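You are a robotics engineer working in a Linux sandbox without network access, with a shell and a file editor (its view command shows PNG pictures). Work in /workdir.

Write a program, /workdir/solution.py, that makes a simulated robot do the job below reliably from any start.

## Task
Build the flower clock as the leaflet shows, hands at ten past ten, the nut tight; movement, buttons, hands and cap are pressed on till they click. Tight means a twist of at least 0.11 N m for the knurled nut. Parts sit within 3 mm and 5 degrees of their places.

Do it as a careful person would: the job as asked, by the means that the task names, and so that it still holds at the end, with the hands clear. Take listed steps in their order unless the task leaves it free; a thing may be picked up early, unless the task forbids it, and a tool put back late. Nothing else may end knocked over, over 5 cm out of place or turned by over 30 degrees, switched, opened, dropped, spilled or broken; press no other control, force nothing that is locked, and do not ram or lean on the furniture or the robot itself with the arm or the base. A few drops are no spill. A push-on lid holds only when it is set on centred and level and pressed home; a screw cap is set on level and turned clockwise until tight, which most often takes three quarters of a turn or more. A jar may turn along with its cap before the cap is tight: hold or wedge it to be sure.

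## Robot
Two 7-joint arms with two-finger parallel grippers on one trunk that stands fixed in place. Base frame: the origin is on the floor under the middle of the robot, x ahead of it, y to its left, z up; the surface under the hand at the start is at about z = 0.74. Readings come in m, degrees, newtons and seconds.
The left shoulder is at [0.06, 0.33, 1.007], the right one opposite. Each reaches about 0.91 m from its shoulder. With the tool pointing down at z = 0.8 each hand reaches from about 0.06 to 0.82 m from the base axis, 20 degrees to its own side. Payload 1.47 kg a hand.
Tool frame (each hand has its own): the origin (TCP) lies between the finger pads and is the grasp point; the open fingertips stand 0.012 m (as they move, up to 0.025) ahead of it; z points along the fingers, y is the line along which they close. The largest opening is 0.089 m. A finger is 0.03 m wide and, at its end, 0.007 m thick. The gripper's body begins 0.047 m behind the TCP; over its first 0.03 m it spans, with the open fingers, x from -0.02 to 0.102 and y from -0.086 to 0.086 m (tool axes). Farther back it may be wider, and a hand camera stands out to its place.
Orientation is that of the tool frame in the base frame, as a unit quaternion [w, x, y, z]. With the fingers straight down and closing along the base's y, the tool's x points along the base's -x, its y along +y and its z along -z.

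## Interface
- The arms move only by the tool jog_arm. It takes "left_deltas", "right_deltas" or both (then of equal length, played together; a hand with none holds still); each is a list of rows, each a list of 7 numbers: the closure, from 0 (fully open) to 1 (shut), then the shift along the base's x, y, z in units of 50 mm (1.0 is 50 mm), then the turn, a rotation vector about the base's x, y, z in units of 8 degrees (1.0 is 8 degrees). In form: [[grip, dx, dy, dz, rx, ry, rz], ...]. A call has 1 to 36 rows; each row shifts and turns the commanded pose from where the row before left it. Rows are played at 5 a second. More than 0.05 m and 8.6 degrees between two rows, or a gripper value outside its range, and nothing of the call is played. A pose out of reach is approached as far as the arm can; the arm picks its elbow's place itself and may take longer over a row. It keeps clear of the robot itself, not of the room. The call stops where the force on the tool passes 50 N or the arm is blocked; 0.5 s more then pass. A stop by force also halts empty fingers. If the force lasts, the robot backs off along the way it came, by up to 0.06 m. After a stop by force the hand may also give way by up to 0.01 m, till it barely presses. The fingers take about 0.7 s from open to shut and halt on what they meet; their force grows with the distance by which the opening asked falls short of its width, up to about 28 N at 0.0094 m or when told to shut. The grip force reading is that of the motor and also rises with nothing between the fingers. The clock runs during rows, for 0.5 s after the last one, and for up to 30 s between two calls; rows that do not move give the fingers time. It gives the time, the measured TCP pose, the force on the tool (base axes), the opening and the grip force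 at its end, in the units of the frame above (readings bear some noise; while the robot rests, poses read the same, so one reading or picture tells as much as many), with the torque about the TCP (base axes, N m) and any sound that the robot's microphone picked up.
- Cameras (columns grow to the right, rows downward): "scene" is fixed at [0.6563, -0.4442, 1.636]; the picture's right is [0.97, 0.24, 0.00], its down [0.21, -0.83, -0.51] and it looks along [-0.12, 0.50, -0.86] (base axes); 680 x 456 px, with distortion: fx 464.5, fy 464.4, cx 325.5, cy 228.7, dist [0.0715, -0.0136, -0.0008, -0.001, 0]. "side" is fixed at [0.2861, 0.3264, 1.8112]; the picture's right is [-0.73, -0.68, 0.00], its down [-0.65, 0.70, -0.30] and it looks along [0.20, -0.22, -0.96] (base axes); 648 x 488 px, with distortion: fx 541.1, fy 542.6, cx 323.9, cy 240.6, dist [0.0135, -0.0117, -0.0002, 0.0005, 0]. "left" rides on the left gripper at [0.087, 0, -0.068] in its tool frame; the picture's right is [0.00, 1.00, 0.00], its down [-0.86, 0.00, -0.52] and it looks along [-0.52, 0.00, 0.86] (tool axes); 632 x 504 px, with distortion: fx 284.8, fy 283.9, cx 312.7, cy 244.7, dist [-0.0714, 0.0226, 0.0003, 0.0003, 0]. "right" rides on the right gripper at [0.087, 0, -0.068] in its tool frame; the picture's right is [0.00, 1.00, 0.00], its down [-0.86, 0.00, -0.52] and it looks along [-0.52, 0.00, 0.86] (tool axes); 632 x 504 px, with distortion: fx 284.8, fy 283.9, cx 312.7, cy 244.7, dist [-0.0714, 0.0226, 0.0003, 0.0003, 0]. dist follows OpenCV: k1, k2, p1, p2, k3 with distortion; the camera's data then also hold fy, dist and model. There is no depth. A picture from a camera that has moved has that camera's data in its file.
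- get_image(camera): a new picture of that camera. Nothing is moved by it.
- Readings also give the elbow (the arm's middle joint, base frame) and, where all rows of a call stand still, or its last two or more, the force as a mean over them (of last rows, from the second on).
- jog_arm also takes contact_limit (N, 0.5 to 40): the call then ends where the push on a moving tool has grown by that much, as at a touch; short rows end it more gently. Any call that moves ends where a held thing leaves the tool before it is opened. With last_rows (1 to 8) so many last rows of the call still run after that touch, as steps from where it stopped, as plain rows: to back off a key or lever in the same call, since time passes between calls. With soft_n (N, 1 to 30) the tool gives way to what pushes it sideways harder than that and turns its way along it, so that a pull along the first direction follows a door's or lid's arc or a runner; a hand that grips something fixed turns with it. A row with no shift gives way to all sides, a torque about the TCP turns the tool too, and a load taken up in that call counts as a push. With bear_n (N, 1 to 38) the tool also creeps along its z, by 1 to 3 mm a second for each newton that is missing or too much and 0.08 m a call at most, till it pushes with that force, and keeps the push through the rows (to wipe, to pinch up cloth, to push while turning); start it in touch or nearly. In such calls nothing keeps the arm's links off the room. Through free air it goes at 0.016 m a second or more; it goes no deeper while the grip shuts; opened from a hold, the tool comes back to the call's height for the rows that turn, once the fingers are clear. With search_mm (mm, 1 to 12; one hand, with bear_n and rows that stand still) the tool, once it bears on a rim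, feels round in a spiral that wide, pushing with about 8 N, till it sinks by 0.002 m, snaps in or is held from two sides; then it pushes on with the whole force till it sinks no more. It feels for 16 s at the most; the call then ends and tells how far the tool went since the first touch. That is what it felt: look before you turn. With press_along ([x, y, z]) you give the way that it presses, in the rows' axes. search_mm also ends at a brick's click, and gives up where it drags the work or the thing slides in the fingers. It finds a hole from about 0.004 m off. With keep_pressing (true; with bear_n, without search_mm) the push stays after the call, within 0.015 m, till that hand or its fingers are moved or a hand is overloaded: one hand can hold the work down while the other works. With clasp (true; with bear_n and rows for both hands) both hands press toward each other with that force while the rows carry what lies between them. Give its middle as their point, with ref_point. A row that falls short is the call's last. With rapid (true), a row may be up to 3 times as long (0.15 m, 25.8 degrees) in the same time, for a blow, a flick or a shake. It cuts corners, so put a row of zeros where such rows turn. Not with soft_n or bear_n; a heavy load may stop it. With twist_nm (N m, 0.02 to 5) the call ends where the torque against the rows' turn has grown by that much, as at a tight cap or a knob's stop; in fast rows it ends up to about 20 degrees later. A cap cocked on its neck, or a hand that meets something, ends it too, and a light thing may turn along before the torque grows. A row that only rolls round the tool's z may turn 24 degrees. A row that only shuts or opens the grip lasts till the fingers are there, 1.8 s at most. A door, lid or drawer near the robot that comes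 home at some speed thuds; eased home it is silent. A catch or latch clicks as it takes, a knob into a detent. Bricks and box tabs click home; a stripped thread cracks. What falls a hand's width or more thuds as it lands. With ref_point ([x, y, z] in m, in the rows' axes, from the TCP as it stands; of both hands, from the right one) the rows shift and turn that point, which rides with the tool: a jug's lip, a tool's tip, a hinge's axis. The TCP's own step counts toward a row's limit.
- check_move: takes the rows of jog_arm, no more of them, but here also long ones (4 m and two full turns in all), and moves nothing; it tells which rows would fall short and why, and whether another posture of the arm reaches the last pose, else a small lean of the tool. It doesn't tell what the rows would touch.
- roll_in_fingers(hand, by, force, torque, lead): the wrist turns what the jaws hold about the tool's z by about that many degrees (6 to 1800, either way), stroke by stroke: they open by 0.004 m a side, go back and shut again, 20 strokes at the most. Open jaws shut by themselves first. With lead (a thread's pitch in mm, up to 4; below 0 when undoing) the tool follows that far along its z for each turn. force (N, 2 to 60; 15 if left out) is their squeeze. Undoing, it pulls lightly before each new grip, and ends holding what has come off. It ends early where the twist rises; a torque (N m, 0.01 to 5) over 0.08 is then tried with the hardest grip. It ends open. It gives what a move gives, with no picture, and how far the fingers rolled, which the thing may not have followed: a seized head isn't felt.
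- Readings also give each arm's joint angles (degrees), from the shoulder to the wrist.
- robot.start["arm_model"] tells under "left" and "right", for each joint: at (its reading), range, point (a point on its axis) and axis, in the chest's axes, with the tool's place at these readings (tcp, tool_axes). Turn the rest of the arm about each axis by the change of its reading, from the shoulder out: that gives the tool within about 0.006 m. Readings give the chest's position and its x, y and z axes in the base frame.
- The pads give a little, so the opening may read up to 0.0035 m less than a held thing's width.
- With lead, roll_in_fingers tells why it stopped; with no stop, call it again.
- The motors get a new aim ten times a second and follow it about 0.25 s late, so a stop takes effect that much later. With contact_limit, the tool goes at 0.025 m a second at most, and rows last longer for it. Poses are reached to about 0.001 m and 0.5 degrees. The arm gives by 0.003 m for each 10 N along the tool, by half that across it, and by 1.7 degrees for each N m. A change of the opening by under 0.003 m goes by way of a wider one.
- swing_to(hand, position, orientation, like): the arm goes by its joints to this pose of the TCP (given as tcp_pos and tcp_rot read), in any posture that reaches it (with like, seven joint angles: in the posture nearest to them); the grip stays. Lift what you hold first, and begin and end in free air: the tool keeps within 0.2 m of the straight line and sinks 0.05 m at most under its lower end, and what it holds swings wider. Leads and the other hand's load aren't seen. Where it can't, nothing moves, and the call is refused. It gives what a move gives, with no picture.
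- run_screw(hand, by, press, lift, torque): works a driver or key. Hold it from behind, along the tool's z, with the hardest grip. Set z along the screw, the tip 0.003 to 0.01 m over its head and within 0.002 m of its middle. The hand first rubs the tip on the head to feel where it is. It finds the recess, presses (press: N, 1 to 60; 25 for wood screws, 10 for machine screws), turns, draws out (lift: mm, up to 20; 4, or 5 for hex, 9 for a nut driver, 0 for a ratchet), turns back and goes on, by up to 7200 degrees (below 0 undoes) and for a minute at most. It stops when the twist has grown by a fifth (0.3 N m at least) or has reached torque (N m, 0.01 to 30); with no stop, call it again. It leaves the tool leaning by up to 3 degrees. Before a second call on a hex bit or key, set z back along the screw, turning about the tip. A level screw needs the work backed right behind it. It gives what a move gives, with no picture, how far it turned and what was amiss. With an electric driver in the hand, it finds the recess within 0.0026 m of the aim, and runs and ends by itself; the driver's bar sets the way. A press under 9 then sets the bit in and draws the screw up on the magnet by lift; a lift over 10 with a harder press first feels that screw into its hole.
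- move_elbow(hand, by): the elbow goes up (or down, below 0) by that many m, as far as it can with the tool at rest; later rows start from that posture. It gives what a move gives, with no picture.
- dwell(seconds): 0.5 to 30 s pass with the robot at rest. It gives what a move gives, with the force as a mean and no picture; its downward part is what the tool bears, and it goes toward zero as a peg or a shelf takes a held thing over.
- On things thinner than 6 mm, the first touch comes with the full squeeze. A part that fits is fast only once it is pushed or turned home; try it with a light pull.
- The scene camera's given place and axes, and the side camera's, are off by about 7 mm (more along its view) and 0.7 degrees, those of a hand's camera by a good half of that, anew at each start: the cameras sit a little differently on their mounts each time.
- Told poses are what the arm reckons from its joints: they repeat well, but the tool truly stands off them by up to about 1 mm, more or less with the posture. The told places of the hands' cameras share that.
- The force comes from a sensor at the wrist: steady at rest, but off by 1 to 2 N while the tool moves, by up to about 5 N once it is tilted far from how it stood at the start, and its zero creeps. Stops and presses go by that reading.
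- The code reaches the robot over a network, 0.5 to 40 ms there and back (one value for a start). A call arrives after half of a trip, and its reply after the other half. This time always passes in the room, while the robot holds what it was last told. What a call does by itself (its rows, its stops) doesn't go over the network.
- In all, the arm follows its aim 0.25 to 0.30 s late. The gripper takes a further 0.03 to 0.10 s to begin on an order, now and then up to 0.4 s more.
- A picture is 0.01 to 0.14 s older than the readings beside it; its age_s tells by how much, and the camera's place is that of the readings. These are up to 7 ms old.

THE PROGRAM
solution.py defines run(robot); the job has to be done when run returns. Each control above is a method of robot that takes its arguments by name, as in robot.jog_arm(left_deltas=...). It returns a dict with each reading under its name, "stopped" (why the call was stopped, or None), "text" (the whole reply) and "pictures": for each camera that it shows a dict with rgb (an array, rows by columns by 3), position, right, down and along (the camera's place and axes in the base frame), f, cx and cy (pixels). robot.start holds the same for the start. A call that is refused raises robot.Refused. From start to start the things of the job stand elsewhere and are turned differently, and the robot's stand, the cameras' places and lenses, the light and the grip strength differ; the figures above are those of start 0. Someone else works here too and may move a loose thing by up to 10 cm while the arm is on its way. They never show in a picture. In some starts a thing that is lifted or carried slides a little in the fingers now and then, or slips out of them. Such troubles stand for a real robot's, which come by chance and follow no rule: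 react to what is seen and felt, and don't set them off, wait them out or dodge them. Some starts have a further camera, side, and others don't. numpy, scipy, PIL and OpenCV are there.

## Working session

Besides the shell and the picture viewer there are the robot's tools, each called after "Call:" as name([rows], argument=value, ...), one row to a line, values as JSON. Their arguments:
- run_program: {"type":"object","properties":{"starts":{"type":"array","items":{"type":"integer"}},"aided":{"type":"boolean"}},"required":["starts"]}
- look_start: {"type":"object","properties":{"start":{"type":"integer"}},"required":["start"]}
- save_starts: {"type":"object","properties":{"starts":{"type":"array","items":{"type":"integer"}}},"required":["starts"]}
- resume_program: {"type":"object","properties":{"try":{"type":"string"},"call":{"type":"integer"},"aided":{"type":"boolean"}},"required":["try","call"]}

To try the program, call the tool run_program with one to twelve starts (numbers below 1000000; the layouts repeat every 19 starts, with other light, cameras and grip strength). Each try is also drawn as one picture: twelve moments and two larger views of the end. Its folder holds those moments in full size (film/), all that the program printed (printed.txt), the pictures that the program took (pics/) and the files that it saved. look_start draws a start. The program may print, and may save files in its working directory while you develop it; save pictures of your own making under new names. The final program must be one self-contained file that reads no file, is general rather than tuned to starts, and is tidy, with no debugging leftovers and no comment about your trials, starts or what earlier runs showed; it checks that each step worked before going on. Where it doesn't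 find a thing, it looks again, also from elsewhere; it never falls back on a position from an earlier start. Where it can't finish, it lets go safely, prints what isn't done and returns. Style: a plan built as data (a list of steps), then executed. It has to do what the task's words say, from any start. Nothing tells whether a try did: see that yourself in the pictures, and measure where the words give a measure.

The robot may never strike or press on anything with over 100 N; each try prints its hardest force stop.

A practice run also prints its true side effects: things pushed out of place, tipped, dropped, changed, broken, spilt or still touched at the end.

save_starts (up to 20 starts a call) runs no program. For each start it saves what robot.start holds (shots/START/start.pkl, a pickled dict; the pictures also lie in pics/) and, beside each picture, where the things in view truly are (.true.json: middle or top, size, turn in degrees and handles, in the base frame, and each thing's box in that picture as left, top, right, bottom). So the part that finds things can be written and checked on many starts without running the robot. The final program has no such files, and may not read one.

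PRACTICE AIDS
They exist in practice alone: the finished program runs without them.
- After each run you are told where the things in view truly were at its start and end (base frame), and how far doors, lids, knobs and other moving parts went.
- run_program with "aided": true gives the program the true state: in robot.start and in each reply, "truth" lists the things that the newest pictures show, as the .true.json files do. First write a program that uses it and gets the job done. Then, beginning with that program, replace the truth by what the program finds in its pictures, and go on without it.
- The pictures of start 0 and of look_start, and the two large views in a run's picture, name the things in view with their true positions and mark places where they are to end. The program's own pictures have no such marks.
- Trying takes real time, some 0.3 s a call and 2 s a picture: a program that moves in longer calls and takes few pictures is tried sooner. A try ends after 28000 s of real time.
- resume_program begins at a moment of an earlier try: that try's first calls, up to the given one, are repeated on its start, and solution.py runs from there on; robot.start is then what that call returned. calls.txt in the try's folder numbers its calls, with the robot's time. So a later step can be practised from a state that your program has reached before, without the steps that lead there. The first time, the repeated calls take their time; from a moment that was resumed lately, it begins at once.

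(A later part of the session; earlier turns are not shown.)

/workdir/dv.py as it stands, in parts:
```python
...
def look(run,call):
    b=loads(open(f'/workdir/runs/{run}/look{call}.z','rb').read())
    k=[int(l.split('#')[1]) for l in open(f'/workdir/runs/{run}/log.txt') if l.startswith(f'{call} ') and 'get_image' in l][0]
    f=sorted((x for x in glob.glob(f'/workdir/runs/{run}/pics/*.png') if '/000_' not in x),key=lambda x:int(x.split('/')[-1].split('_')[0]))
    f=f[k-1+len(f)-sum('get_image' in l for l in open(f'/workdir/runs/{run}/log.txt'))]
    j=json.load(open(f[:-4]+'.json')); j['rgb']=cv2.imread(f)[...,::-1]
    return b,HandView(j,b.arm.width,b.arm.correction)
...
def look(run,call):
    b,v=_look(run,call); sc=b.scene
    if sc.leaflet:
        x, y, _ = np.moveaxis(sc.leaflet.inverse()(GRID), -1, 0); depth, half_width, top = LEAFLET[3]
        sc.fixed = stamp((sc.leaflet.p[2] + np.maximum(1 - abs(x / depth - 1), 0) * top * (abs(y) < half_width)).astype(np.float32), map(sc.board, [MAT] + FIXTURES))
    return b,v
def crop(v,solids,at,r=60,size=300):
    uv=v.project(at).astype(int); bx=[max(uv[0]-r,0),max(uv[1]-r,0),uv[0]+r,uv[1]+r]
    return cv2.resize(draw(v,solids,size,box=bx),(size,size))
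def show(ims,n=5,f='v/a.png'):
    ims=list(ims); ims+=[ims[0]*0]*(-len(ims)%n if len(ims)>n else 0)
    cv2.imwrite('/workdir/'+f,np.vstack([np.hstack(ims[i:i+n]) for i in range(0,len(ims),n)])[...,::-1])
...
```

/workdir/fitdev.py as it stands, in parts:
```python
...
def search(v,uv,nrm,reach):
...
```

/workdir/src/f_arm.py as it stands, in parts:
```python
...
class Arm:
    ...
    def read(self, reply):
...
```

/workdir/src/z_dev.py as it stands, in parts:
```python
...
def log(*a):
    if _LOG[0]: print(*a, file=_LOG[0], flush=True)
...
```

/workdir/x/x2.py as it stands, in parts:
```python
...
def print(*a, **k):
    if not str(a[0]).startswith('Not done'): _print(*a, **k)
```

```bash
cd /workdir && cat src/z_dev.py dv.py L
```

```text
# ================================================================ DEV ONLY
import pickle, io, zlib, base64, time, traceback, functools, sys
np.set_printoptions(precision=2, suppress=True, linewidth=250)
_ALLK = [DIAL, CASE, MOVEMENT, RUBBER_WASHER, BRASS_WASHER, NUT, CAP, HOUR_HAND, MINUTE_HAND] + BUTTONS
_IDS = {}
for _k in _ALLK:
    _IDS['K' + _k.name] = _k
    for _a in ('grip', 'carry'):
        if getattr(_k, _a): _IDS[_a + _k.name] = getattr(_k, _a)
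for _i, _g in enumerate(MOVEMENT.edgewise): _IDS[f'edge{_i}'] = _g
_BYID = {id(v): k for k, v in _IDS.items()}
_CLS = {n: globals()[n] for n in ('Builder', 'Arm', 'Scene', 'Thing', 'Pose', 'Load', 'Grasp', 'Kind', 'Grip')}
class _P(pickle.Pickler):
    light = False
    def persistent_id(s, o):
        if isinstance(o, Tap): return 'robot'
        if isinstance(o, type) and o.__name__ in _CLS: return 'C' + o.__name__
        if s.light and isinstance(o, np.ndarray) and o.size > 100000: return 'big'
        return _BYID.get(id(o))
class _U(pickle.Unpickler):
    robot = big = None
    def persistent_load(s, k): return s.robot if k == 'robot' else s.big if k == 'big' else _CLS[k[1:]] if k[0] == 'C' else _IDS[k]
def dumps(o, light=False):
    f = io.BytesIO(); p = _P(f); p.light = light; p.dump(o); return zlib.compress(f.getvalue())
def loads(b, robot=None, big=None):
    u = _U(io.BytesIO(zlib.decompress(b))); u.robot = robot; u.big = big; return u.load()
_LOG = [None]
def log(*a):
    if _LOG[0]: print(*a, file=_LOG[0], flush=True)
def mm(p): return '(' + ' '.join(f'{x * 1000:.1f}' for x in p) + ')'
def ps(p): return f'{mm(p.p)} y{p.yaw:.1f} t{p.tilt:.1f}'
def where():
    f, out = sys._getframe(2), []
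    while f:
        if f.f_code.co_name not in ('_co', 'play', 'call', 'wrapped', 'run', 'carry_out', '<module>') and f.f_globals is globals(): out.append(f.f_code.co_name)
        f = f.f_back
    return '.'.join(out[::-1][-4:])
class Tap:
    drop = None
    def __init__(s, robot, calls=0):
        s.r, s.start, s.Refused, s.calls, s.builder, s.t, s.pics = robot, robot.start, robot.Refused, calls, None, 0, 0
    def __getattr__(s, name):
        def call(**k):
            if name == 'get_image' and s.builder: open(f'look{s.calls + 1}.z', 'wb').write(dumps(s.builder, True))
            s.calls += 1
            if name == 'jog_arm' and s.drop is not None and where().endswith('travel'):
                key = [x for x in k if x.endswith('deltas')][0]; rr = [list(x) for x in k[key]]
                n = int(s.drop * (len(rr) - 2)) + 4; rr = (rr + [[rr[0][0]] + [0] * 6 for _ in range(5)])[:min(n + 2, 36)]; n = len(rr) - 2; s.drop = None
                for x in rr[n:]: x[0] = max(1 - (s.builder.arm.width + .016) / OPEN, 0)
                k[key] = rr; log('   INJECT drop at row', n)
            try: r = getattr(s.r, name)(**k)
            except s.Refused as e:
                log(s.calls, name, 'REFUSED', e); raise
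            h = k.get('hand') or k.get('camera') or ('left' if 'left_deltas' in k else 'right')
            s.t = r.get('time', s.t); s.pics += name == 'get_image'
            rows = np.array(k.get(h + '_deltas', np.zeros((0, 7))))
            what = f'{len(rows)}r d{mm(rows[:, 1:4].sum(0) * .05)} a{np.linalg.norm(rows[:, 4:].sum(0)) * 8:.0f}' if len(rows) else f'{name} #{s.pics}'
            lim = {a: round(b, 2) if isinstance(b, float) else b for a, b in k.items() if not a.endswith('deltas') and name == 'jog_arm'}
            if name == 'get_image':
                log(s.calls, h[0], where(), what)
                if r.get('truth'):
                    s.truth = r['truth']; pickle.dump(r['truth'], open(f'truth{s.calls}.pk', 'wb'))
            else:
                log(f"{s.calls} {s.t:.0f}s {h[0]} {where()} {what} {lim or ''} -> {mm(r[h + '_tcp_pos'])} F{r[h + '_wrist_force']} Tz{r[h + '_ft_torque'][2]} w{r[h + '_gripper_width'] * 1000:.1f} g{r[h + '_grasp_force']} q{r[h + '_joint angles'][2]:.0f},{r[h + '_joint angles'][6]:.0f}", str(r.get('stopped') or '')[:60], r.get('heard') or '')
            return r
        return call
def spy(cls, name, tell):
    if not hasattr(cls, name): return
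    f = getattr(cls, name)
    @functools.wraps(f)
    def wrapped(s, *a, **k):
        t = time.process_time()
        try: r = f(s, *a, **k)
        except Trouble as e:
            log(f'   {name}: TROUBLE {e}'); raise
        try: log(f'   {name} {time.process_time() - t:.1f}s:', tell(s, r, *a, **k))
        except Exception as e: log(f'   {name} (tell failed {e!r})')
        return r
    setattr(cls, name, wrapped)
_LASTFIT = [None]
_fit_init = Fit.__init__
def _fi(s, *a, **k):
    _fit_init(s, *a, **k); _LASTFIT[0] = s
Fit.__init__ = _fi
def lf(): f = _LASTFIT[0]; return f'[sup {f.support:.2f} n{f.count} b{f.bloom:.2f}]'
def th(t): return t and f'{t.kind.name} {ps(t.pose)} s{t.score:.2f}'
def gs(g): return f'{g.arm.hand} {"grip" if g.load.grip is g.load.kind.grip else "CARRY"} {mm(g.tool.p)} yaw {wrap(tool_yaw(g.tool)):.0f} lean {180 - g.tool.tilt:.0f} in{mm(g.load.pose.p)} ground {g.on_ground} play {g.play}'
spy(Builder, 'see_clock', lambda s, r, *a, **k: f'{r} {ps(s.scene.clock.pose)} {lf()}')
spy(Builder, 'see_load', lambda s, r, v: f'{r} d{mm(s.arm.load.pose.p - s.arm.load.as_taken.p)} t{(s.arm.load.as_taken.inverse() * s.arm.load.pose).tilt:.1f} y{(s.arm.load.as_taken.inverse() * s.arm.load.pose).yaw:.1f} world {ps(v.tool * s.arm.load.pose)} {[float(x) for x in s.dbg]}')
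spy(Builder, 'seen_at', lambda s, r, v, st, h: f'{th(r)} miss {ps((s.scene.clock.pose * st.seat).inverse() * r.pose)} {lf()}')
spy(Builder, 'inspect', lambda s, r, t, *a: f'{th(t)} -> {th(r)}')
spy(Builder, 'plan_grasp', lambda s, r, t, *a: f'{th(t)}: {r[1] and gs(r[1])}')
spy(Builder, 'calibrate', lambda s, r, arm, t: f'{th(t)} corr {mm(arm.correction.p)} {turn_of(arm.correction.R)}')
spy(Builder, 'survey', lambda s, r: f'board {ps(s.scene.board)} leaflet {ps(s.scene.leaflet)} clock {ps(s.scene.clock.pose)}\n' + '\n'.join('      ' + th(t) for t in s.scene.things))
spy(Builder, 'gap', lambda s, r, t: f'{r * 1000:.1f} off {mm((s.arm.pose * s.arm.load.pose).p - (s.scene.clock.pose * t).p)}')
spy(Scene, 'locate_board', lambda s, r, *a: f'{ps(s.board)} {lf()}')
RESUME = None
INJECT = {}
_bring = Builder.bring
def _br(s, step):
    tap = s.left.robot; i = [p.name for p in make_plan()].index(step.name)
    rng = np.random.default_rng(int(abs(s.scene.board.p[:2]).sum() * 1e7) + i)
    if rng.random() < INJECT.pop(i, 0): tap.drop = rng.uniform(*INJECT.get('at', (0, 1))); print('inject', i, end=' ')
    return _bring(s, step)
Builder.bring = _br
UNTIL = 99
_carry = Builder.carry_out
def _co(s, step):
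    tap = s.left.robot; i = [p.name for p in make_plan()].index(step.name)
    if i >= UNTIL: return False
    open(f'step{i}.z', 'wb').write(dumps((s, tap.calls, i)))
    log(f'=== step {i} {step.name} after call {tap.calls}'); t, c = tap.t, tap.calls
    r = _carry(s, step)
    _TIMES.append(f'{i}:{tap.t - t:.0f}' + ('' if r else '!'))
    return r
Builder.carry_out = _co
_TIMES = []
_run, _plan, _binit, _survey = run, make_plan, Builder.__init__, Builder.survey
def run(robot):
    global make_plan
    import os
    _LOG[0] = open('log.txt', 'w'); tap = Tap(robot); t0 = time.time(); first = [0]
    def init(s, robot, plan):
        _binit(s, robot, plan); tap.builder = s
        if RESUME:
            b, tap.calls, i = loads(base64.b64decode(RESUME), tap)
            s.__dict__.update(b.__dict__); del plan[:i]
    Builder.__init__ = init
    if RESUME: Builder.survey = lambda s: None
    try: _run(tap)
    except Exception:
        print(traceback.format_exc()[-1200:]); log(traceback.format_exc())
    print(f'sim {tap.t:.0f}s real {time.time() - t0:.0f}s cpu {time.process_time():.0f}s calls {tap.calls} pics {tap.pics}', ' '.join(_TIMES))
"""dev: reload a look from a run"""
from lab import *
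exec(open('/workdir/src/z_dev.py').read().split('_LOG = [None]')[0]+"\nclass Tap: pass\n")
def look(run,call):
    b=loads(open(f'/workdir/runs/{run}/look{call}.z','rb').read())
    k=[int(l.split('#')[1]) for l in open(f'/workdir/runs/{run}/log.txt') if l.startswith(f'{call} ') and 'get_image' in l][0]
    f=sorted((x for x in glob.glob(f'/workdir/runs/{run}/pics/*.png') if '/000_' not in x),key=lambda x:int(x.split('/')[-1].split('_')[0]))
    f=f[k-1+len(f)-sum('get_image' in l for l in open(f'/workdir/runs/{run}/log.txt'))]
    j=json.load(open(f[:-4]+'.json')); j['rgb']=cv2.imread(f)[...,::-1]
    return b,HandView(j,b.arm.width,b.arm.correction)
def mm(p): return '(' + ' '.join(f'{x * 1000:.1f}' for x in p) + ')'
def ps(p): return f'{mm(p.p)} y{p.yaw:.1f} t{p.tilt:.1f}'
_look=look
def look(run,call):
    b,v=_look(run,call); sc=b.scene
    if sc.leaflet:
        x, y, _ = np.moveaxis(sc.leaflet.inverse()(GRID), -1, 0); depth, half_width, top = LEAFLET[3]
        sc.fixed = stamp((sc.leaflet.p[2] + np.maximum(1 - abs(x / depth - 1), 0) * top * (abs(y) < half_width)).astype(np.float32), map(sc.board, [MAT] + FIXTURES))
    return b,v
def crop(v,solids,at,r=60,size=300):
    uv=v.project(at).astype(int); bx=[max(uv[0]-r,0),max(uv[1]-r,0),uv[0]+r,uv[1]+r]
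    return cv2.resize(draw(v,solids,size,box=bx),(size,size))
def show(ims,n=5,f='v/a.png'):
    ims=list(ims); ims+=[ims[0]*0]*(-len(ims)%n if len(ims)>n else 0)
    cv2.imwrite('/workdir/'+f,np.vstack([np.hstack(ims[i:i+n]) for i in range(0,len(ims),n)])[...,::-1])
def refix(sc):
    x, y, _ = np.moveaxis(sc.leaflet.inverse()(GRID), -1, 0); depth, half_width, top = LEAFLET[3]
    sc.fixed = stamp((sc.leaflet.p[2] + np.maximum(1 - abs(x / depth - 1), 0) * top * (abs(y) < half_width)).astype(np.float32), map(sc.board, [MAT] + FIXTURES))
def step(run,n):
    b,_,_=loads(open(f'/workdir/runs/{run}/step{n}.z','rb').read()); return b
#!/bin/bash
# L run_start pattern [before] [after] [matches]: log excerpts
grep -v "get_image" runs/$1/log.txt | sed -E 's/stopped in row ([0-9]*) \([a-z]* hand\): /STOP\1 /; s/contact_limit/cl/; s/ [0-9]\.[0-9]s:/:/; s/the force on the tool changed.{0,3}//; s/ a0 / /; s/ Tz-?0\.0[01]? / /; s/ +/ /g; s/\{.cl.: ([0-9.]*)\}/cl\1/; s/, /,/g; s/(take|lower|go|let_go)\.//g' | grep -v -E "${X:-^$}" | grep -E -m${5:-1} -B${3:-5} -A${4:-5} "$2" | cut -c1-${W:-150}
```

```bash
cd /workdir && for s in 42 45; do echo == $s; W=190 ./L 028_start$s "=== step 3 " 0 26; done
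```

```text
== 42
=== step 3 brass washer after call 229
 plan_grasp: brass washer (542.4 214.9 756.8) y-0.0 t0.0 s1.00: left grip (542.4 214.9 778.8) yaw 165 lean 0 in(0.0 -0.0 21.9) ground False play 0.006
230 417s l inspect.look_from.travel 15r d(-84.9 84.1 0.9) a105 -> (540.7 215.4 842.9) F[0.2,-0.1,-0.3] w88.8 g0.0 q5,-0 
 inspect: brass washer (542.4 214.9 756.8) y-0.0 t0.0 s1.00 -> brass washer (542.1 215.1 756.8) y0.0 t0.0 s0.96
 plan_grasp: brass washer (542.1 215.1 756.8) y0.0 t0.0 s0.96: left grip (542.1 215.1 778.7) yaw 165 lean 0 in(-0.0 0.0 21.9) ground False play 0.006
232 419s l grasp.travel 2r d(-0.0 0.3 -1.8) -> (541.4 215.5 840.2) F[0.2,-0.1,0.0] w33.6 g0.0 q5,-1 
233 420s l grasp.move 4r d(-0.6 0.0 -47.7) -> (540.2 215.1 793.2) F[0.1,-0.2,0.2] w33.6 g0.0 q5,1 
234 423s l grasp.feel 9r d(0.6 0.4 -14.7) cl2.0 -> (541.1 216.3 779.1) F[0.0,-0.1,0.2] w33.6 g0.1 q5,1 
235 424s l grasp.close_on 1r d(0.0 0.0 0.0) -> (541.0 216.0 779.1) F[-0.1,-0.7,0.1] w20.4 g26.5 q5,1 
236 425s l _br.bring.travel 10r d(50.1 -145.4 62.2) -> (541.3 216.3 780.4) F[0.0,-0.6,0.4] w19.6 g0.5 q5,1 STOP2 the held thing left the tool; 
237 426s l open_to 1r d(0.0 0.0 0.0) -> (541.0 216.2 779.2) F[0.3,0.5,0.2] w27.6 g0.0 q5,1 
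238 428s l travel 6r d(0.0 0.0 62.1) -> (540.7 216.5 841.5) F[0.0,-0.1,0.2] w27.6 g0.1 q5,0 
239 429s l use.park.swing.travel 3r d(0.0 0.0 68.3) -> (540.2 216.0 910.0) F[0.2,0.0,0.4] w27.6 g0.1 q6,-0 
240 430s l use.park.swing.swing swing_to #72 -> (339.8 470.4 1000.2) F[0.0,0.3,0.5] w27.6 g0.1 q-0,0 
241 436s r find_clock.look_from.travel 25r d(102.4 541.5 -51.9) a193 -> (443.2 73.1 947.0) F[0.3,0.1,-0.1] w88.8 g0.0 q22,-115 
 see_clock: True (589.8 70.6 781.5) y0.4 t0.1 [sup 0.94 n486 b-0.02]
243 440s r look_from.travel 17r d(148.0 -2.2 -105.9) a130 -> (592.0 71.0 842.0) F[0.6,0.1,-0.3] w88.8 g0.0 q-1,-1 
245 441s r on_seat.travel 1r d(0.0 0.0 0.0) -> (592.2 70.7 841.6) F[0.3,0.1,-0.3] w88.8 g0.1 q-1,-1 
 see_clock: True (590.1 70.2 782.0) y0.4 t0.1 [sup 0.99 n762 b-0.03]
 seen_at: brass washer (590.3 70.0 781.8) y0.4 t0.1 s0.04 miss (0.1 -0.1 -0.2) y-0.0 t0.0 [sup 0.15 n46 b-0.01]
 seen_at: brass washer (590.4 69.9 785.0) y0.4 t0.1 s0.09 miss (0.2 -0.3 3.0) y0.0 t0.0 [sup 0.28 n67 b0.16]
 seen_at: brass washer (590.2 70.1 789.6) y0.4 t0.1 s0.08 miss (0.1 -0.0 7.6) y0.0 t0.0 [sup 0.18 n61 b0.02]
 seen_at: brass washer (590.6 69.8 793.0) y0.4 t0.1 s0.05 miss (0.4 -0.3 11.0) y-0.0 t0.0 [sup 0.13 n62 b-0.14]
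 seen_at: brass washer (590.4 69.8 798.3) y0.4 t0.1 s0.02 miss (0.3 -0.3 16.3) y0.0 t0.0 [sup 0.06 n81 b0.04]
 seen_at: brass washer (590.0 70.1 804.1) y0.4 t0.1 s0.04 miss (-0.1 -0.1 22.1) y0.0 t0.0 [sup 0.10 n88 b0.05]
247 444s r on_seat.travel 10r d(-0.8 -0.2 -0.5) a70 -> (591.0 71.3 840.6) F[0.4,-0.2,-0.3] w88.8 g0.1 q-13,64 
 see_clock: True (590.1 70.0 782.2) y0.4 t0.1 [sup 0.98 n768 b-0.01]
== 45
=== step 3 brass washer after call 154
 plan_grasp: brass washer (541.5 165.4 756.8) y-0.0 t0.0 s1.00: left grip (541.5 165.4 778.8) yaw -165 lean 0 in(-0.0 -0.0 21.9) ground False play 0.006
155 281s l inspect.look_from.travel 7r d(-16.0 202.7 0.9) a44 -> (540.9 166.6 842.1) F[0.2,0.5,-0.5] w88.7 g0.1 q3,35 
 inspect: brass washer (541.5 165.4 756.8) y-0.0 t0.0 s1.00 -> brass washer (542.4 164.6 756.7) y-0.0 t0.0 s1.00
 plan_grasp: brass washer (542.4 164.6 756.7) y-0.0 t0.0 s1.00: left grip (542.4 164.6 778.7) yaw -165 lean 0 in(0.0 0.0 21.9) ground False play 0.006
157 283s l grasp.travel 2r d(0.9 -1.0 -0.8) -> (542.0 165.4 840.9) F[0.0,0.3,-0.2] w34.0 g0.1 q3,35 
158 284s l grasp.move 4r d(-0.2 0.0 -48.3) a1 -> (540.9 166.0 792.8) F[0.2,0.4,-0.1] w34.0 g0.0 q3,35 
159 286s l grasp.feel 9r d(0.9 -0.6 -14.2) cl2.0 -> (542.1 164.7 778.2) F[0.2,0.6,-0.1] w34.0 g0.0 q3,35 
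160 287s l grasp.close_on 1r d(0.0 0.0 0.0) -> (542.1 164.7 778.4) F[0.1,0.4,-0.3] w21.1 g10.0 q3,35 
161 290s l _br.bring.travel 10r d(50.9 -140.3 63.0) a1 -> (592.4 24.2 841.9) F[-0.2,0.4,-0.2] w21.1 g3.0 q6,47 
 see_load: True d(0.2 -0.1 -0.2) t0.2 y0.0 world (593.1 23.5 820.9) y-0.7 t0.3 [1.4,0.86,0.8,0.0]
 see_clock: True (593.8 23.4 782.1) y-0.8 t0.2 [sup 0.94 n725 b0.09]
 gap: 38.8 off (-0.6 0.0 38.8)
163 293s l _br.bring.feel 9r d(0.6 -0.0 -30.0) cl2.0 -> (593.6 24.4 811.5) F[0.1,0.2,-0.4] w20.4 g1.3 q5,47 STOP9 the held thing left the tool; 
164 294s l open_to 1r d(0.0 0.0 0.0) -> (593.7 24.4 811.6) F[-0.1,0.2,-0.3] w27.9 g0.0 q5,47 
165 295s l travel 4r d(0.0 0.0 29.8) -> (594.0 24.5 841.4) F[0.1,0.3,-0.4] w27.9 g0.1 q6,47 
166 297s l use.park.swing.travel 3r d(0.0 0.0 68.4) -> (593.7 24.1 909.8) F[0.1,0.1,-0.4] w27.9 g0.1 q6,46 
167 299s l use.park.swing.swing swing_to #44 -> (339.6 470.2 1000.0) F[0.0,0.2,-0.2] w27.9 g0.1 q-0,-0 
168 304s r find_clock.look_from.travel 23r d(292.9 490.4 -51.2) a178 -> (632.3 21.3 948.2) F[0.1,0.2,-0.3] Tz0.02 w88.4 g0.1 q24,-113 
 see_clock: True (591.5 24.2 782.0) y-1.0 t0.1 [sup 0.98 n646 b-0.13]
170 308s r look_from.travel 17r d(-39.9 2.4 -107.5) a118 -> (593.1 22.1 842.2) F[0.0,-0.2,0.1] Tz0.03 w88.4 g0.0 q4,2 
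172 309s r on_seat.travel 1r d(0.0 0.0 0.0) -> (593.1 22.1 842.3) F[0.1,-0.1,0.2] Tz0.03 w88.4 g0.0 q4,2 
 see_clock: True (592.0 24.3 781.8) y-1.0 t0.2 [sup 0.99 n762 b-0.02]
 seen_at: brass washer (591.4 24.5 783.4) y-1.0 t0.2 s0.88 miss (-0.6 0.3 1.6) y-0.0 t0.0 [sup 1.00 n44 b-0.54]
 seen_at: brass washer (591.6 24.7 783.9) y-1.0 t0.2 s0.83 miss (-0.4 0.4 2.1) y-0.0 t0.0 [sup 1.00 n44 b-0.61]
 seen_at: brass washer (591.8 24.8 784.4) y-1.0 t0.2 s0.71 miss (-0.2 0.5 2.6) y-0.0 t0.0 [sup 0.93 n67 b-0.71]
 seen_at: brass washer (591.7 24.4 794.8) y-1.0 t0.2 s0.15 miss (-0.3 0.2 13.0) y-0.0 t0.0 [sup 0.19 n64 b-0.16]
```

```bash
cd /workdir && grep -h "close_on" runs/02[2-8]_start*/log.txt | grep -E " w(2[0-5])\.[0-9] g" | sed -E 's/.* F(\[[^]]*\]).* w([0-9.]*) g([0-9.]*).*/\1 \2 \3/' | awk '{w=$(NF-1); g=$NF; if (g<27.5) print w, g}' | sort -n | awk '{printf "%s/%s ", $1, $2} END {print ""}' | cut -c1-2500
```

```text
20.4/26.5 20.4/3.2 20.8/3.1 21.1/10.0 21.1/2.7 21.2/3.1 21.2/3.2 21.2/4.3 21.6/4.2 21.6/5.7 21.6/6.0 21.6/7.9 21.6/8.3 21.8/4.8 21.8/7.6 21.9/5.0 21.9/8.2 22.0/4.6 22.0/4.8 22.0/4.9 22.0/4.9 22.0/5.0 22.0/5.0 22.0/5.1 22.0/5.8 22.0/6.0 22.0/6.3 22.0/6.8 22.0/6.9 22.0/7.3 22.0/7.7 22.0/7.8 22.0/8.0 22.0/8.2 22.0/8.2 22.0/8.2 22.0/8.4 22.1/4.0 22.1/4.2 22.1/4.2 22.1/4.3 22.1/4.4 22.1/4.6 22.1/4.7 22.1/4.8 22.1/4.8 22.1/4.9 22.1/4.9 22.1/4.9 22.1/4.9 22.1/5.0 22.1/5.2 22.1/5.2 22.1/5.3 22.1/5.4 22.1/5.4 22.1/5.5 22.1/5.8 22.1/6.5 22.1/7.4 22.1/7.4 22.1/7.5 22.1/7.6 22.1/7.6 22.1/7.6 22.1/7.7 22.1/7.8 22.1/8.0 22.1/8.3 22.1/8.3 23.1/25.5 23.1/25.5 23.1/25.6 23.1/25.7 23.1/25.8 23.1/26.2 23.1/27.3 23.2/24.5 23.2/25.1 23.2/25.6 23.5/25.6 23.5/25.6 23.5/25.6 23.5/25.6 23.5/25.8 23.5/25.9 23.5/26.0 23.5/26.1 23.5/26.2 23.5/26.2 23.5/26.4 23.5/26.4 23.5/27.3 23.6/27.2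 23.6/27.3 23.6/27.3 23.6/27.4 23.6/27.4 23.6/27.4 23.7/24.3 23.7/24.5 23.7/24.5 23.7/24.6 23.7/24.8 23.7/24.8 23.7/24.9 23.7/24.9 23.7/25.1 23.7/25.3 23.8/24.5 23.8/24.6 23.8/24.7 23.8/25.0 23.8/25.0 23.8/25.1 23.8/25.4 23.8/27.1 23.8/27.3 23.9/25.5 23.9/25.6 23.9/26.1 23.9/26.2 23.9/27.3 23.9/27.4 24.0/24.7 24.0/24.8 24.0/26.8 24.0/27.2 24.0/27.3 24.0/27.4 24.0/27.4 24.0/27.4 24.1/24.7 24.1/24.7 24.1/25.0 24.1/25.0 24.1/25.1 24.1/25.1 24.1/25.3 24.1/25.5 24.1/25.5 24.1/25.6 24.1/25.6 24.1/25.7 24.1/25.8 24.1/25.9 24.1/25.9 24.1/25.9 24.1/25.9 24.1/26.0 24.1/26.1 24.1/26.2 24.1/26.3 24.1/26.3 24.1/26.3 24.1/26.4 24.1/26.4 24.1/26.6 24.3/27.3 24.4/24.9 24.4/24.9 24.4/25.1 24.4/25.1 24.4/25.2 24.4/25.2 24.8/2.9 24.8/24.4 24.8/24.5 24.8/24.8 24.8/25.0 24.8/25.1 24.8/25.1 24.8/25.2 24.8/26.0 25.7/3.6 25.8/4.4 25.8/7.4 25.8/7.8 25.8/8.0 25.8/8.1 25.9/4.1 25.9/4.4 25.9/5.5 
```

```bash
cd /workdir && cat > t80.py <<'E'
import glob,re,sys
for st,name in ((3,'brass'),(1,'rubber')):
  print(name)
  for f in sorted(glob.glob('runs/02[1-9]_start*/log.txt')+glob.glob('runs/03*_start*/log.txt')):
    t=open(f).read(); m=re.search(rf'=== step {st} .*?(?==== step|\Z)',t,re.S)
    if not m: continue
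    L=m.group(0).split('\n'); out=[]; on=False; pg=None
    for i,l in enumerate(L):
        if 'plan_grasp' in l: pg=l
        if 'close_on' in l and not on:
            on=True; p=re.search(r'-> \(([^)]*)\) F\[([^]]*)\]',l); g=re.search(r'grip \(([^)]*)\)',pg)
            if g: out.append('off '+' '.join(f'{float(a)-float(b):.1f}' for a,b in zip(p.group(1).split(),g.group(1).split()))+' F'+p.group(2).replace(' ',''))
        if on:
            w=re.search(r' w([\d.]+) g([\d.]+)',l)
            if 'release' in l or 'open_to' in l: break
            if w: out.append(f'{w.group(1)}/{w.group(2)}'+('!' if 'left the tool' in l else ''))
            s=re.search(r'see_load.* t([\d.]+) y[-\d.]+ world',l)
            if s and float(s.group(1))>2: out.append('t'+s.group(1))
            if 'INJECT' in l: out.append('INJ'); break
    print(f[5:16],' '.join(out[:7]),'...',out[-1] if out else '')
E
python t80.py | cut -c1-150
```

```text
brass
021_start10 off 1.0 -0.2 -0.3 F-0.1,0.0,0.1 20.4/0.9 20.4/1.4 20.4/0.9 20.4/1.3 ... 20.4/1.3
021_start12 off 1.9 -1.0 -0.5 F0.0,0.6,0.3 22.1/5.5 22.1/5.2 22.1/4.9 22.1/5.4 22.1/5.1 ... 22.1/5.1
021_start14 off -0.9 -0.1 0.3 F0.4,-0.1,-0.2 21.8/7.2 21.8/7.7 21.8/7.6 21.8/7.0 21.8/7.8 21.8/7.4 ... 21.8/7.7
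021_start16 off -1.7 -0.3 -0.3 F0.1,0.0,-0.1 22.1/4.0 22.1/3.7 22.1/3.5 22.1/5.4 22.1/5.6 22.1/5.3 ... 22.1/5.9
021_start6/ off -0.2 -1.4 0.0 F0.6,0.2,-0.1 22.0/5.1 22.0/4.6 22.0/4.4 22.0/5.4 ... 22.0/5.4
021_start8/ off 0.2 -0.7 -0.7 F0.3,-0.2,-0.2 22.0/4.5 22.0/4.1 22.0/4.1 22.0/4.5 ... 22.0/4.5
021_start9/ off 0.3 1.2 -0.3 F0.1,-0.3,0.2 21.9/5.9 21.9/7.9 21.9/8.3 21.9/7.5 21.9/7.9 21.9/7.8 ... 21.9/8.0
022_start13 off -0.1 1.2 0.7 F-0.1,-0.6,0.1 22.1/6.5 22.1/5.7 22.1/5.6 22.1/6.4 22.1/5.7 22.1/5.9 ... 22.1/6.1
022_start15 off -0.6 0.7 0.3 F0.2,-0.1,-0.2 22.1/4.3 22.1/4.2 22.1/4.2 22.1/4.4 ... 22.1/4.4
022_start17 off -0.6 -0.7 -0.5 F0.4,0.2,-0.1 21.1/2.7 21.1/2.9 21.1/3.2 20.5/2.6 ... 20.5/2.6
022_start18 off 1.1 -1.0 -0.3 F-0.1,0.1,-0.2 22.0/6.3 22.0/6.1 22.0/6.1 22.0/6.8 22.0/6.4 22.0/6.7 ... 22.0/6.1
022_start20 off -0.4 0.2 0.9 F0.1,0.7,-0.3 22.0/7.3 22.0/7.9 22.0/8.6 22.0/7.1 ... 22.0/7.1
022_start21 off 1.5 0.0 0.1 F0.0,-0.1,0.4 21.9/5.0 21.9/4.9 21.9/5.0 21.9/5.4 ... 21.9/5.4
022_start22 off -1.6 0.8 -0.4 F0.3,-0.2,0.5 21.2/3.1 21.2/2.8 21.2/3.2 20.8/2.5 ... 20.8/2.5
022_start23 off -0.4 0.8 -0.5 F-0.3,0.2,-0.2 22.0/8.2 22.0/8.4 22.0/8.1 22.0/8.2 22.0/7.9 22.0/8.0 ... 22.0/7.9
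022_start24 off 1.4 -0.5 0.2 F0.4,0.2,-0.8 22.0/5.1 22.0/5.2 22.0/5.4 22.0/5.2 ... 22.0/5.2
022_start26 off 1.3 1.7 0.5 F0.3,-0.2,-0.3 21.8/7.6 21.8/8.5 21.8/7.6 21.8/8.1 21.8/7.6 21.8/7.5 ... 21.8/7.9
022_start27 off -0.8 0.9 0.0 F-0.2,-0.5,0.4 22.0/5.0 22.0/4.9 22.0/5.2 22.0/5.0 22.0/5.2 22.0/5.3 ... 22.0/4.9
022_start28 off -0.2 1.6 0.1 F0.4,-0.1,0.0 22.1/5.5 22.1/5.6 22.1/5.8 22.1/5.5 22.1/5.5 22.1/5.7 ... 22.1/5.4
028_start38 off -0.8 0.8 -0.3 F0.1,0.1,-0.1 21.2/4.3 21.2/4.5 21.2/4.6 21.2/4.5 20.4/2.1 20.4/2.4 ... 20.4/2.9
028_start39 off -0.1 -0.8 0.4 F-0.3,-0.2,0.1 22.0/4.6 22.0/5.0 22.0/4.9 22.0/5.2 22.0/5.1 22.0/4.7 ... 22.0/5.3
028_start40 off -0.1 1.7 0.1 F-0.2,0.5,0.2 21.9/8.2 21.9/7.9 21.9/7.9 21.9/8.0 21.9/8.4 21.9/8.1 ... 21.9/7.9
028_start41 off 0.1 0.9 0.9 F-0.1,-0.4,-0.4 22.0/4.9 22.0/5.6 22.0/5.9 22.0/4.9 22.0/5.2 22.0/4.8 ... 22.0/4.7
028_start42 off -1.1 0.9 0.4 F-0.1,-0.7,0.1 20.4/26.5 19.6/0.5! ... 19.6/0.5!
028_start43 off 1.6 -1.3 -0.4 F0.0,-0.5,0.1 21.8/4.8 21.8/5.1 21.8/4.9 21.8/4.5 21.8/5.0 21.8/5.4 ... 21.8/5.1
028_start44 off 1.4 -1.0 0.0 F-0.4,0.2,0.3 22.0/4.8 22.0/4.8 22.0/4.7 22.0/4.8 22.0/4.2 22.0/5.3 ... 22.0/4.9
028_start45 off -0.3 0.1 -0.3 F0.1,0.4,-0.3 21.1/10.0 21.1/3.0 20.4/1.3! ... 20.4/1.3!
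rubber
021_start10 off 1.6 0.1 0.1 F0.2,0.0,0.0 26.0/8.0 26.0/7.9 26.0/7.8 26.0/8.3 26.0/8.0 ... 26.0/8.0
021_start12 off -1.7 -1.3 -1.8 F0.0,0.5,0.1 25.9/4.3 25.9/4.2 25.9/4.1 25.9/4.2 25.9/3.6 25.9/4.2 ... 25.9/3.5
021_start14 off 0.7 -0.1 -0.6 F0.0,-0.3,0.2 26.1/6.4 26.1/7.1 26.1/7.5 26.1/6.8 26.1/7.5 26.1/7.0 ... 26.1/7.5
021_start16 off 1.0 0.7 -0.4 F-0.3,0.0,0.2 25.9/4.5 25.9/4.5 25.9/4.6 25.9/4.4 25.9/4.3 25.9/4.0 ... 25.9/4.7
021_start6/ off 0.4 -0.4 0.3 F0.2,0.1,0.3 26.0/4.4 26.0/4.6 26.0/4.5 26.0/4.5 ... 26.0/4.5
021_start8/ off -0.1 0.5 0.3 F-0.1,0.0,0.3 26.0/5.3 26.0/5.2 26.0/5.4 26.0/5.4 ... 26.0/5.4
021_start9/ off 0.5 1.0 -0.4 F0.0,-0.3,0.0 26.1/7.6 26.1/7.4 26.1/8.1 26.1/7.7 26.1/7.7 26.1/7.6 ... 26.1/7.5
022_start13 off 0.8 -0.3 0.5 F0.0,0.0,0.4 26.0/5.7 26.0/6.3 26.0/5.6 26.0/6.0 ... 26.0/6.0
022_start15 off 0.0 1.7 0.4 F0.0,-0.2,-0.1 25.9/4.1 25.9/4.6 25.9/4.9 25.9/4.9 ... 25.9/4.9
022_start17 off -1.3 0.4 0.6 F0.3,0.0,0.2 26.0/4.7 26.0/4.6 26.0/4.6 26.0/5.0 26.0/4.6 26.0/4.5 ... 26.0/4.5
022_start18 off -1.9 0.4 -0.1 F0.1,0.3,0.2 25.8/7.8 25.8/7.5 25.8/6.8 25.8/7.4 25.8/7.2 25.8/7.6 ... 25.5/7.9
022_start20 off 0.5 0.5 -0.1 F0.2,-0.1,-0.1 26.0/7.8 26.0/8.4 26.0/7.9 26.0/8.1 26.0/7.9 26.0/7.6 ... 26.0/8.0
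022_start21 off -0.1 1.0 -0.1 F0.0,-0.2,0.3 25.9/5.5 25.9/4.7 25.9/4.8 25.9/5.2 ... 25.9/5.2
022_start22 off -0.4 0.5 -1.0 F0.1,-0.1,0.3 26.0/4.9 26.0/4.3 26.0/5.2 26.0/4.9 26.0/4.9 26.0/5.4 ... 26.0/4.6
022_start23 off 0.1 0.7 -0.2 F-0.2,-0.1,-0.3 26.0/7.6 26.0/8.0 26.0/7.2 26.0/7.6 26.0/7.3 26.0/7.8 ... 26.0/8.3
022_start24 off 0.9 -0.1 -0.3 F0.2,0.2,-0.5 26.0/6.4 26.0/5.6 26.0/6.2 26.0/5.6 26.0/6.0 ... 26.0/6.0
022_start26 off -0.1 -1.8 0.0 F0.0,0.2,0.1 26.1/7.7 26.1/8.3 26.1/7.5 26.1/7.3 ... 26.1/7.3
022_start27 off -1.2 0.9 -0.3 F-0.5,-0.1,0.2 26.0/5.0 26.0/4.5 26.0/4.4 26.0/5.1 ... 26.0/5.1
022_start28 off 0.0 0.8 0.0 F0.1,0.1,-0.1 26.1/5.0 26.1/5.7 26.1/5.5 26.1/5.4 26.1/5.5 26.1/5.8 ... 25.7/5.6
027_start30 off 0.1 -1.1 1.7 F-0.1,0.2,0.3 24.8/2.9 24.8/2.6 24.8/3.3 24.8/3.2 23.9/1.1 23.9/1.0! ... 23.9/1.0
027_start32 off 1.7 -0.3 0.3 F-0.1,-0.3,0.0 26.1/5.4 26.1/5.1 26.1/5.8 26.1/5.4 26.1/5.3 26.1/4.9 ... 26.1/5.2
027_start33 off 1.5 -1.4 0.2 F-0.3,-0.1,0.0 26.1/5.0 26.1/5.4 26.1/5.2 26.1/5.4 26.1/5.4 26.1/5.3 ... 26.1/5.7
027_start34 off -0.7 -0.8 -0.2 F-0.1,-0.1,0.2 26.1/3.5 26.1/3.2 26.1/3.6 26.1/3.4 26.1/3.3 26.1/3.7 ... 26.1/2.9
027_start36 off 1.9 1.5 -0.1 F-0.3,0.0,0.0 26.0/5.5 26.0/5.8 26.0/5.4 26.0/6.1 26.0/5.4 26.0/5.7 ... 26.0/5.9
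027_start37 off -1.1 -0.2 0.3 F0.5,-0.2,1.2 26.0/4.4 26.0/4.6 26.0/4.8 26.0/4.5 26.0/4.9 26.0/4.8 ... 26.0/4.6
028_start38 off -1.0 0.2 -0.5 F0.0,0.1,0.2 26.0/4.1 26.0/4.7 26.0/3.8 26.0/4.7 26.0/4.4 26.0/4.2 ... 26.0/4.5
028_start39 off -1.0 0.7 -0.1 F0.2,0.0,-0.1 25.9/4.4 25.9/4.5 25.9/3.8 25.9/4.4 25.9/3.7 25.9/3.9 ... 25.9/3.7
028_start40 off 0.1 1.0 -0.3 F-0.3,0.6,0.1 26.0/7.7 26.0/8.5 26.0/7.7 26.0/8.1 26.0/8.6 26.0/8.2 ... 26.0/8.2
028_start41 off 0.1 1.2 -0.4 F0.1,-0.3,-0.4 26.0/6.6 26.0/5.9 26.0/6.2 26.0/6.4 26.0/6.5 26.0/6.3 ... 26.0/6.0
028_start42 off -1.8 0.8 0.3 F0.4,0.3,0.2 26.0/8.1 26.0/8.3 26.0/8.1 26.0/7.7 26.0/8.1 26.0/8.2 ... 26.0/8.0
028_start43 off 0.6 -1.0 -0.7 F-0.6,-0.4,-0.4 26.1/4.9 26.1/4.4 26.1/4.7 26.1/4.3 26.1/4.5 26.1/4.6 ... 26.1/4.3
028_start44 off 0.6 -0.1 -0.2 F-0.2,-0.1,-0.1 26.0/4.4 26.0/4.9 26.0/4.6 26.0/5.2 26.0/4.9 26.0/4.8 ... 26.0/4.3
028_start45 off 1.1 -0.7 0.3 F0.0,0.1,0.4 25.8/4.4 25.8/4.3 25.8/4.3 25.8/4.3 25.8/4.6 25.8/4.3 ... 25.8/4.2
```

```bash
cd /workdir && cat > t81.py <<'E'
from dv import *
import re
ims=[]
for run,st in [('028_start45',3),('028_start38',3),('022_start17',3),('022_start22',3),('021_start10',3),('027_start30',1),('028_start39',3),('028_start40',3)]:
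    t=open(f'runs/{run}/log.txt').read(); m=re.search(rf'=== step {st} .*?(?==== step|\Z)',t,re.S).group(0)
    calls=[int(l.split()[0]) for l in m.split('\n') if 'line_up' in l and 'get_image' in l]
    for c in (calls[0],):
        try:
            b,v=look(run,c)
        except Exception as e: print(run,e); continue
        L=b.arm.load; p=v.tool*L.pose
        ims.append(crop(v,[],p.p,r=50,size=380))
show(ims,4)
E
python t81.py
```

```text
(no output)
```

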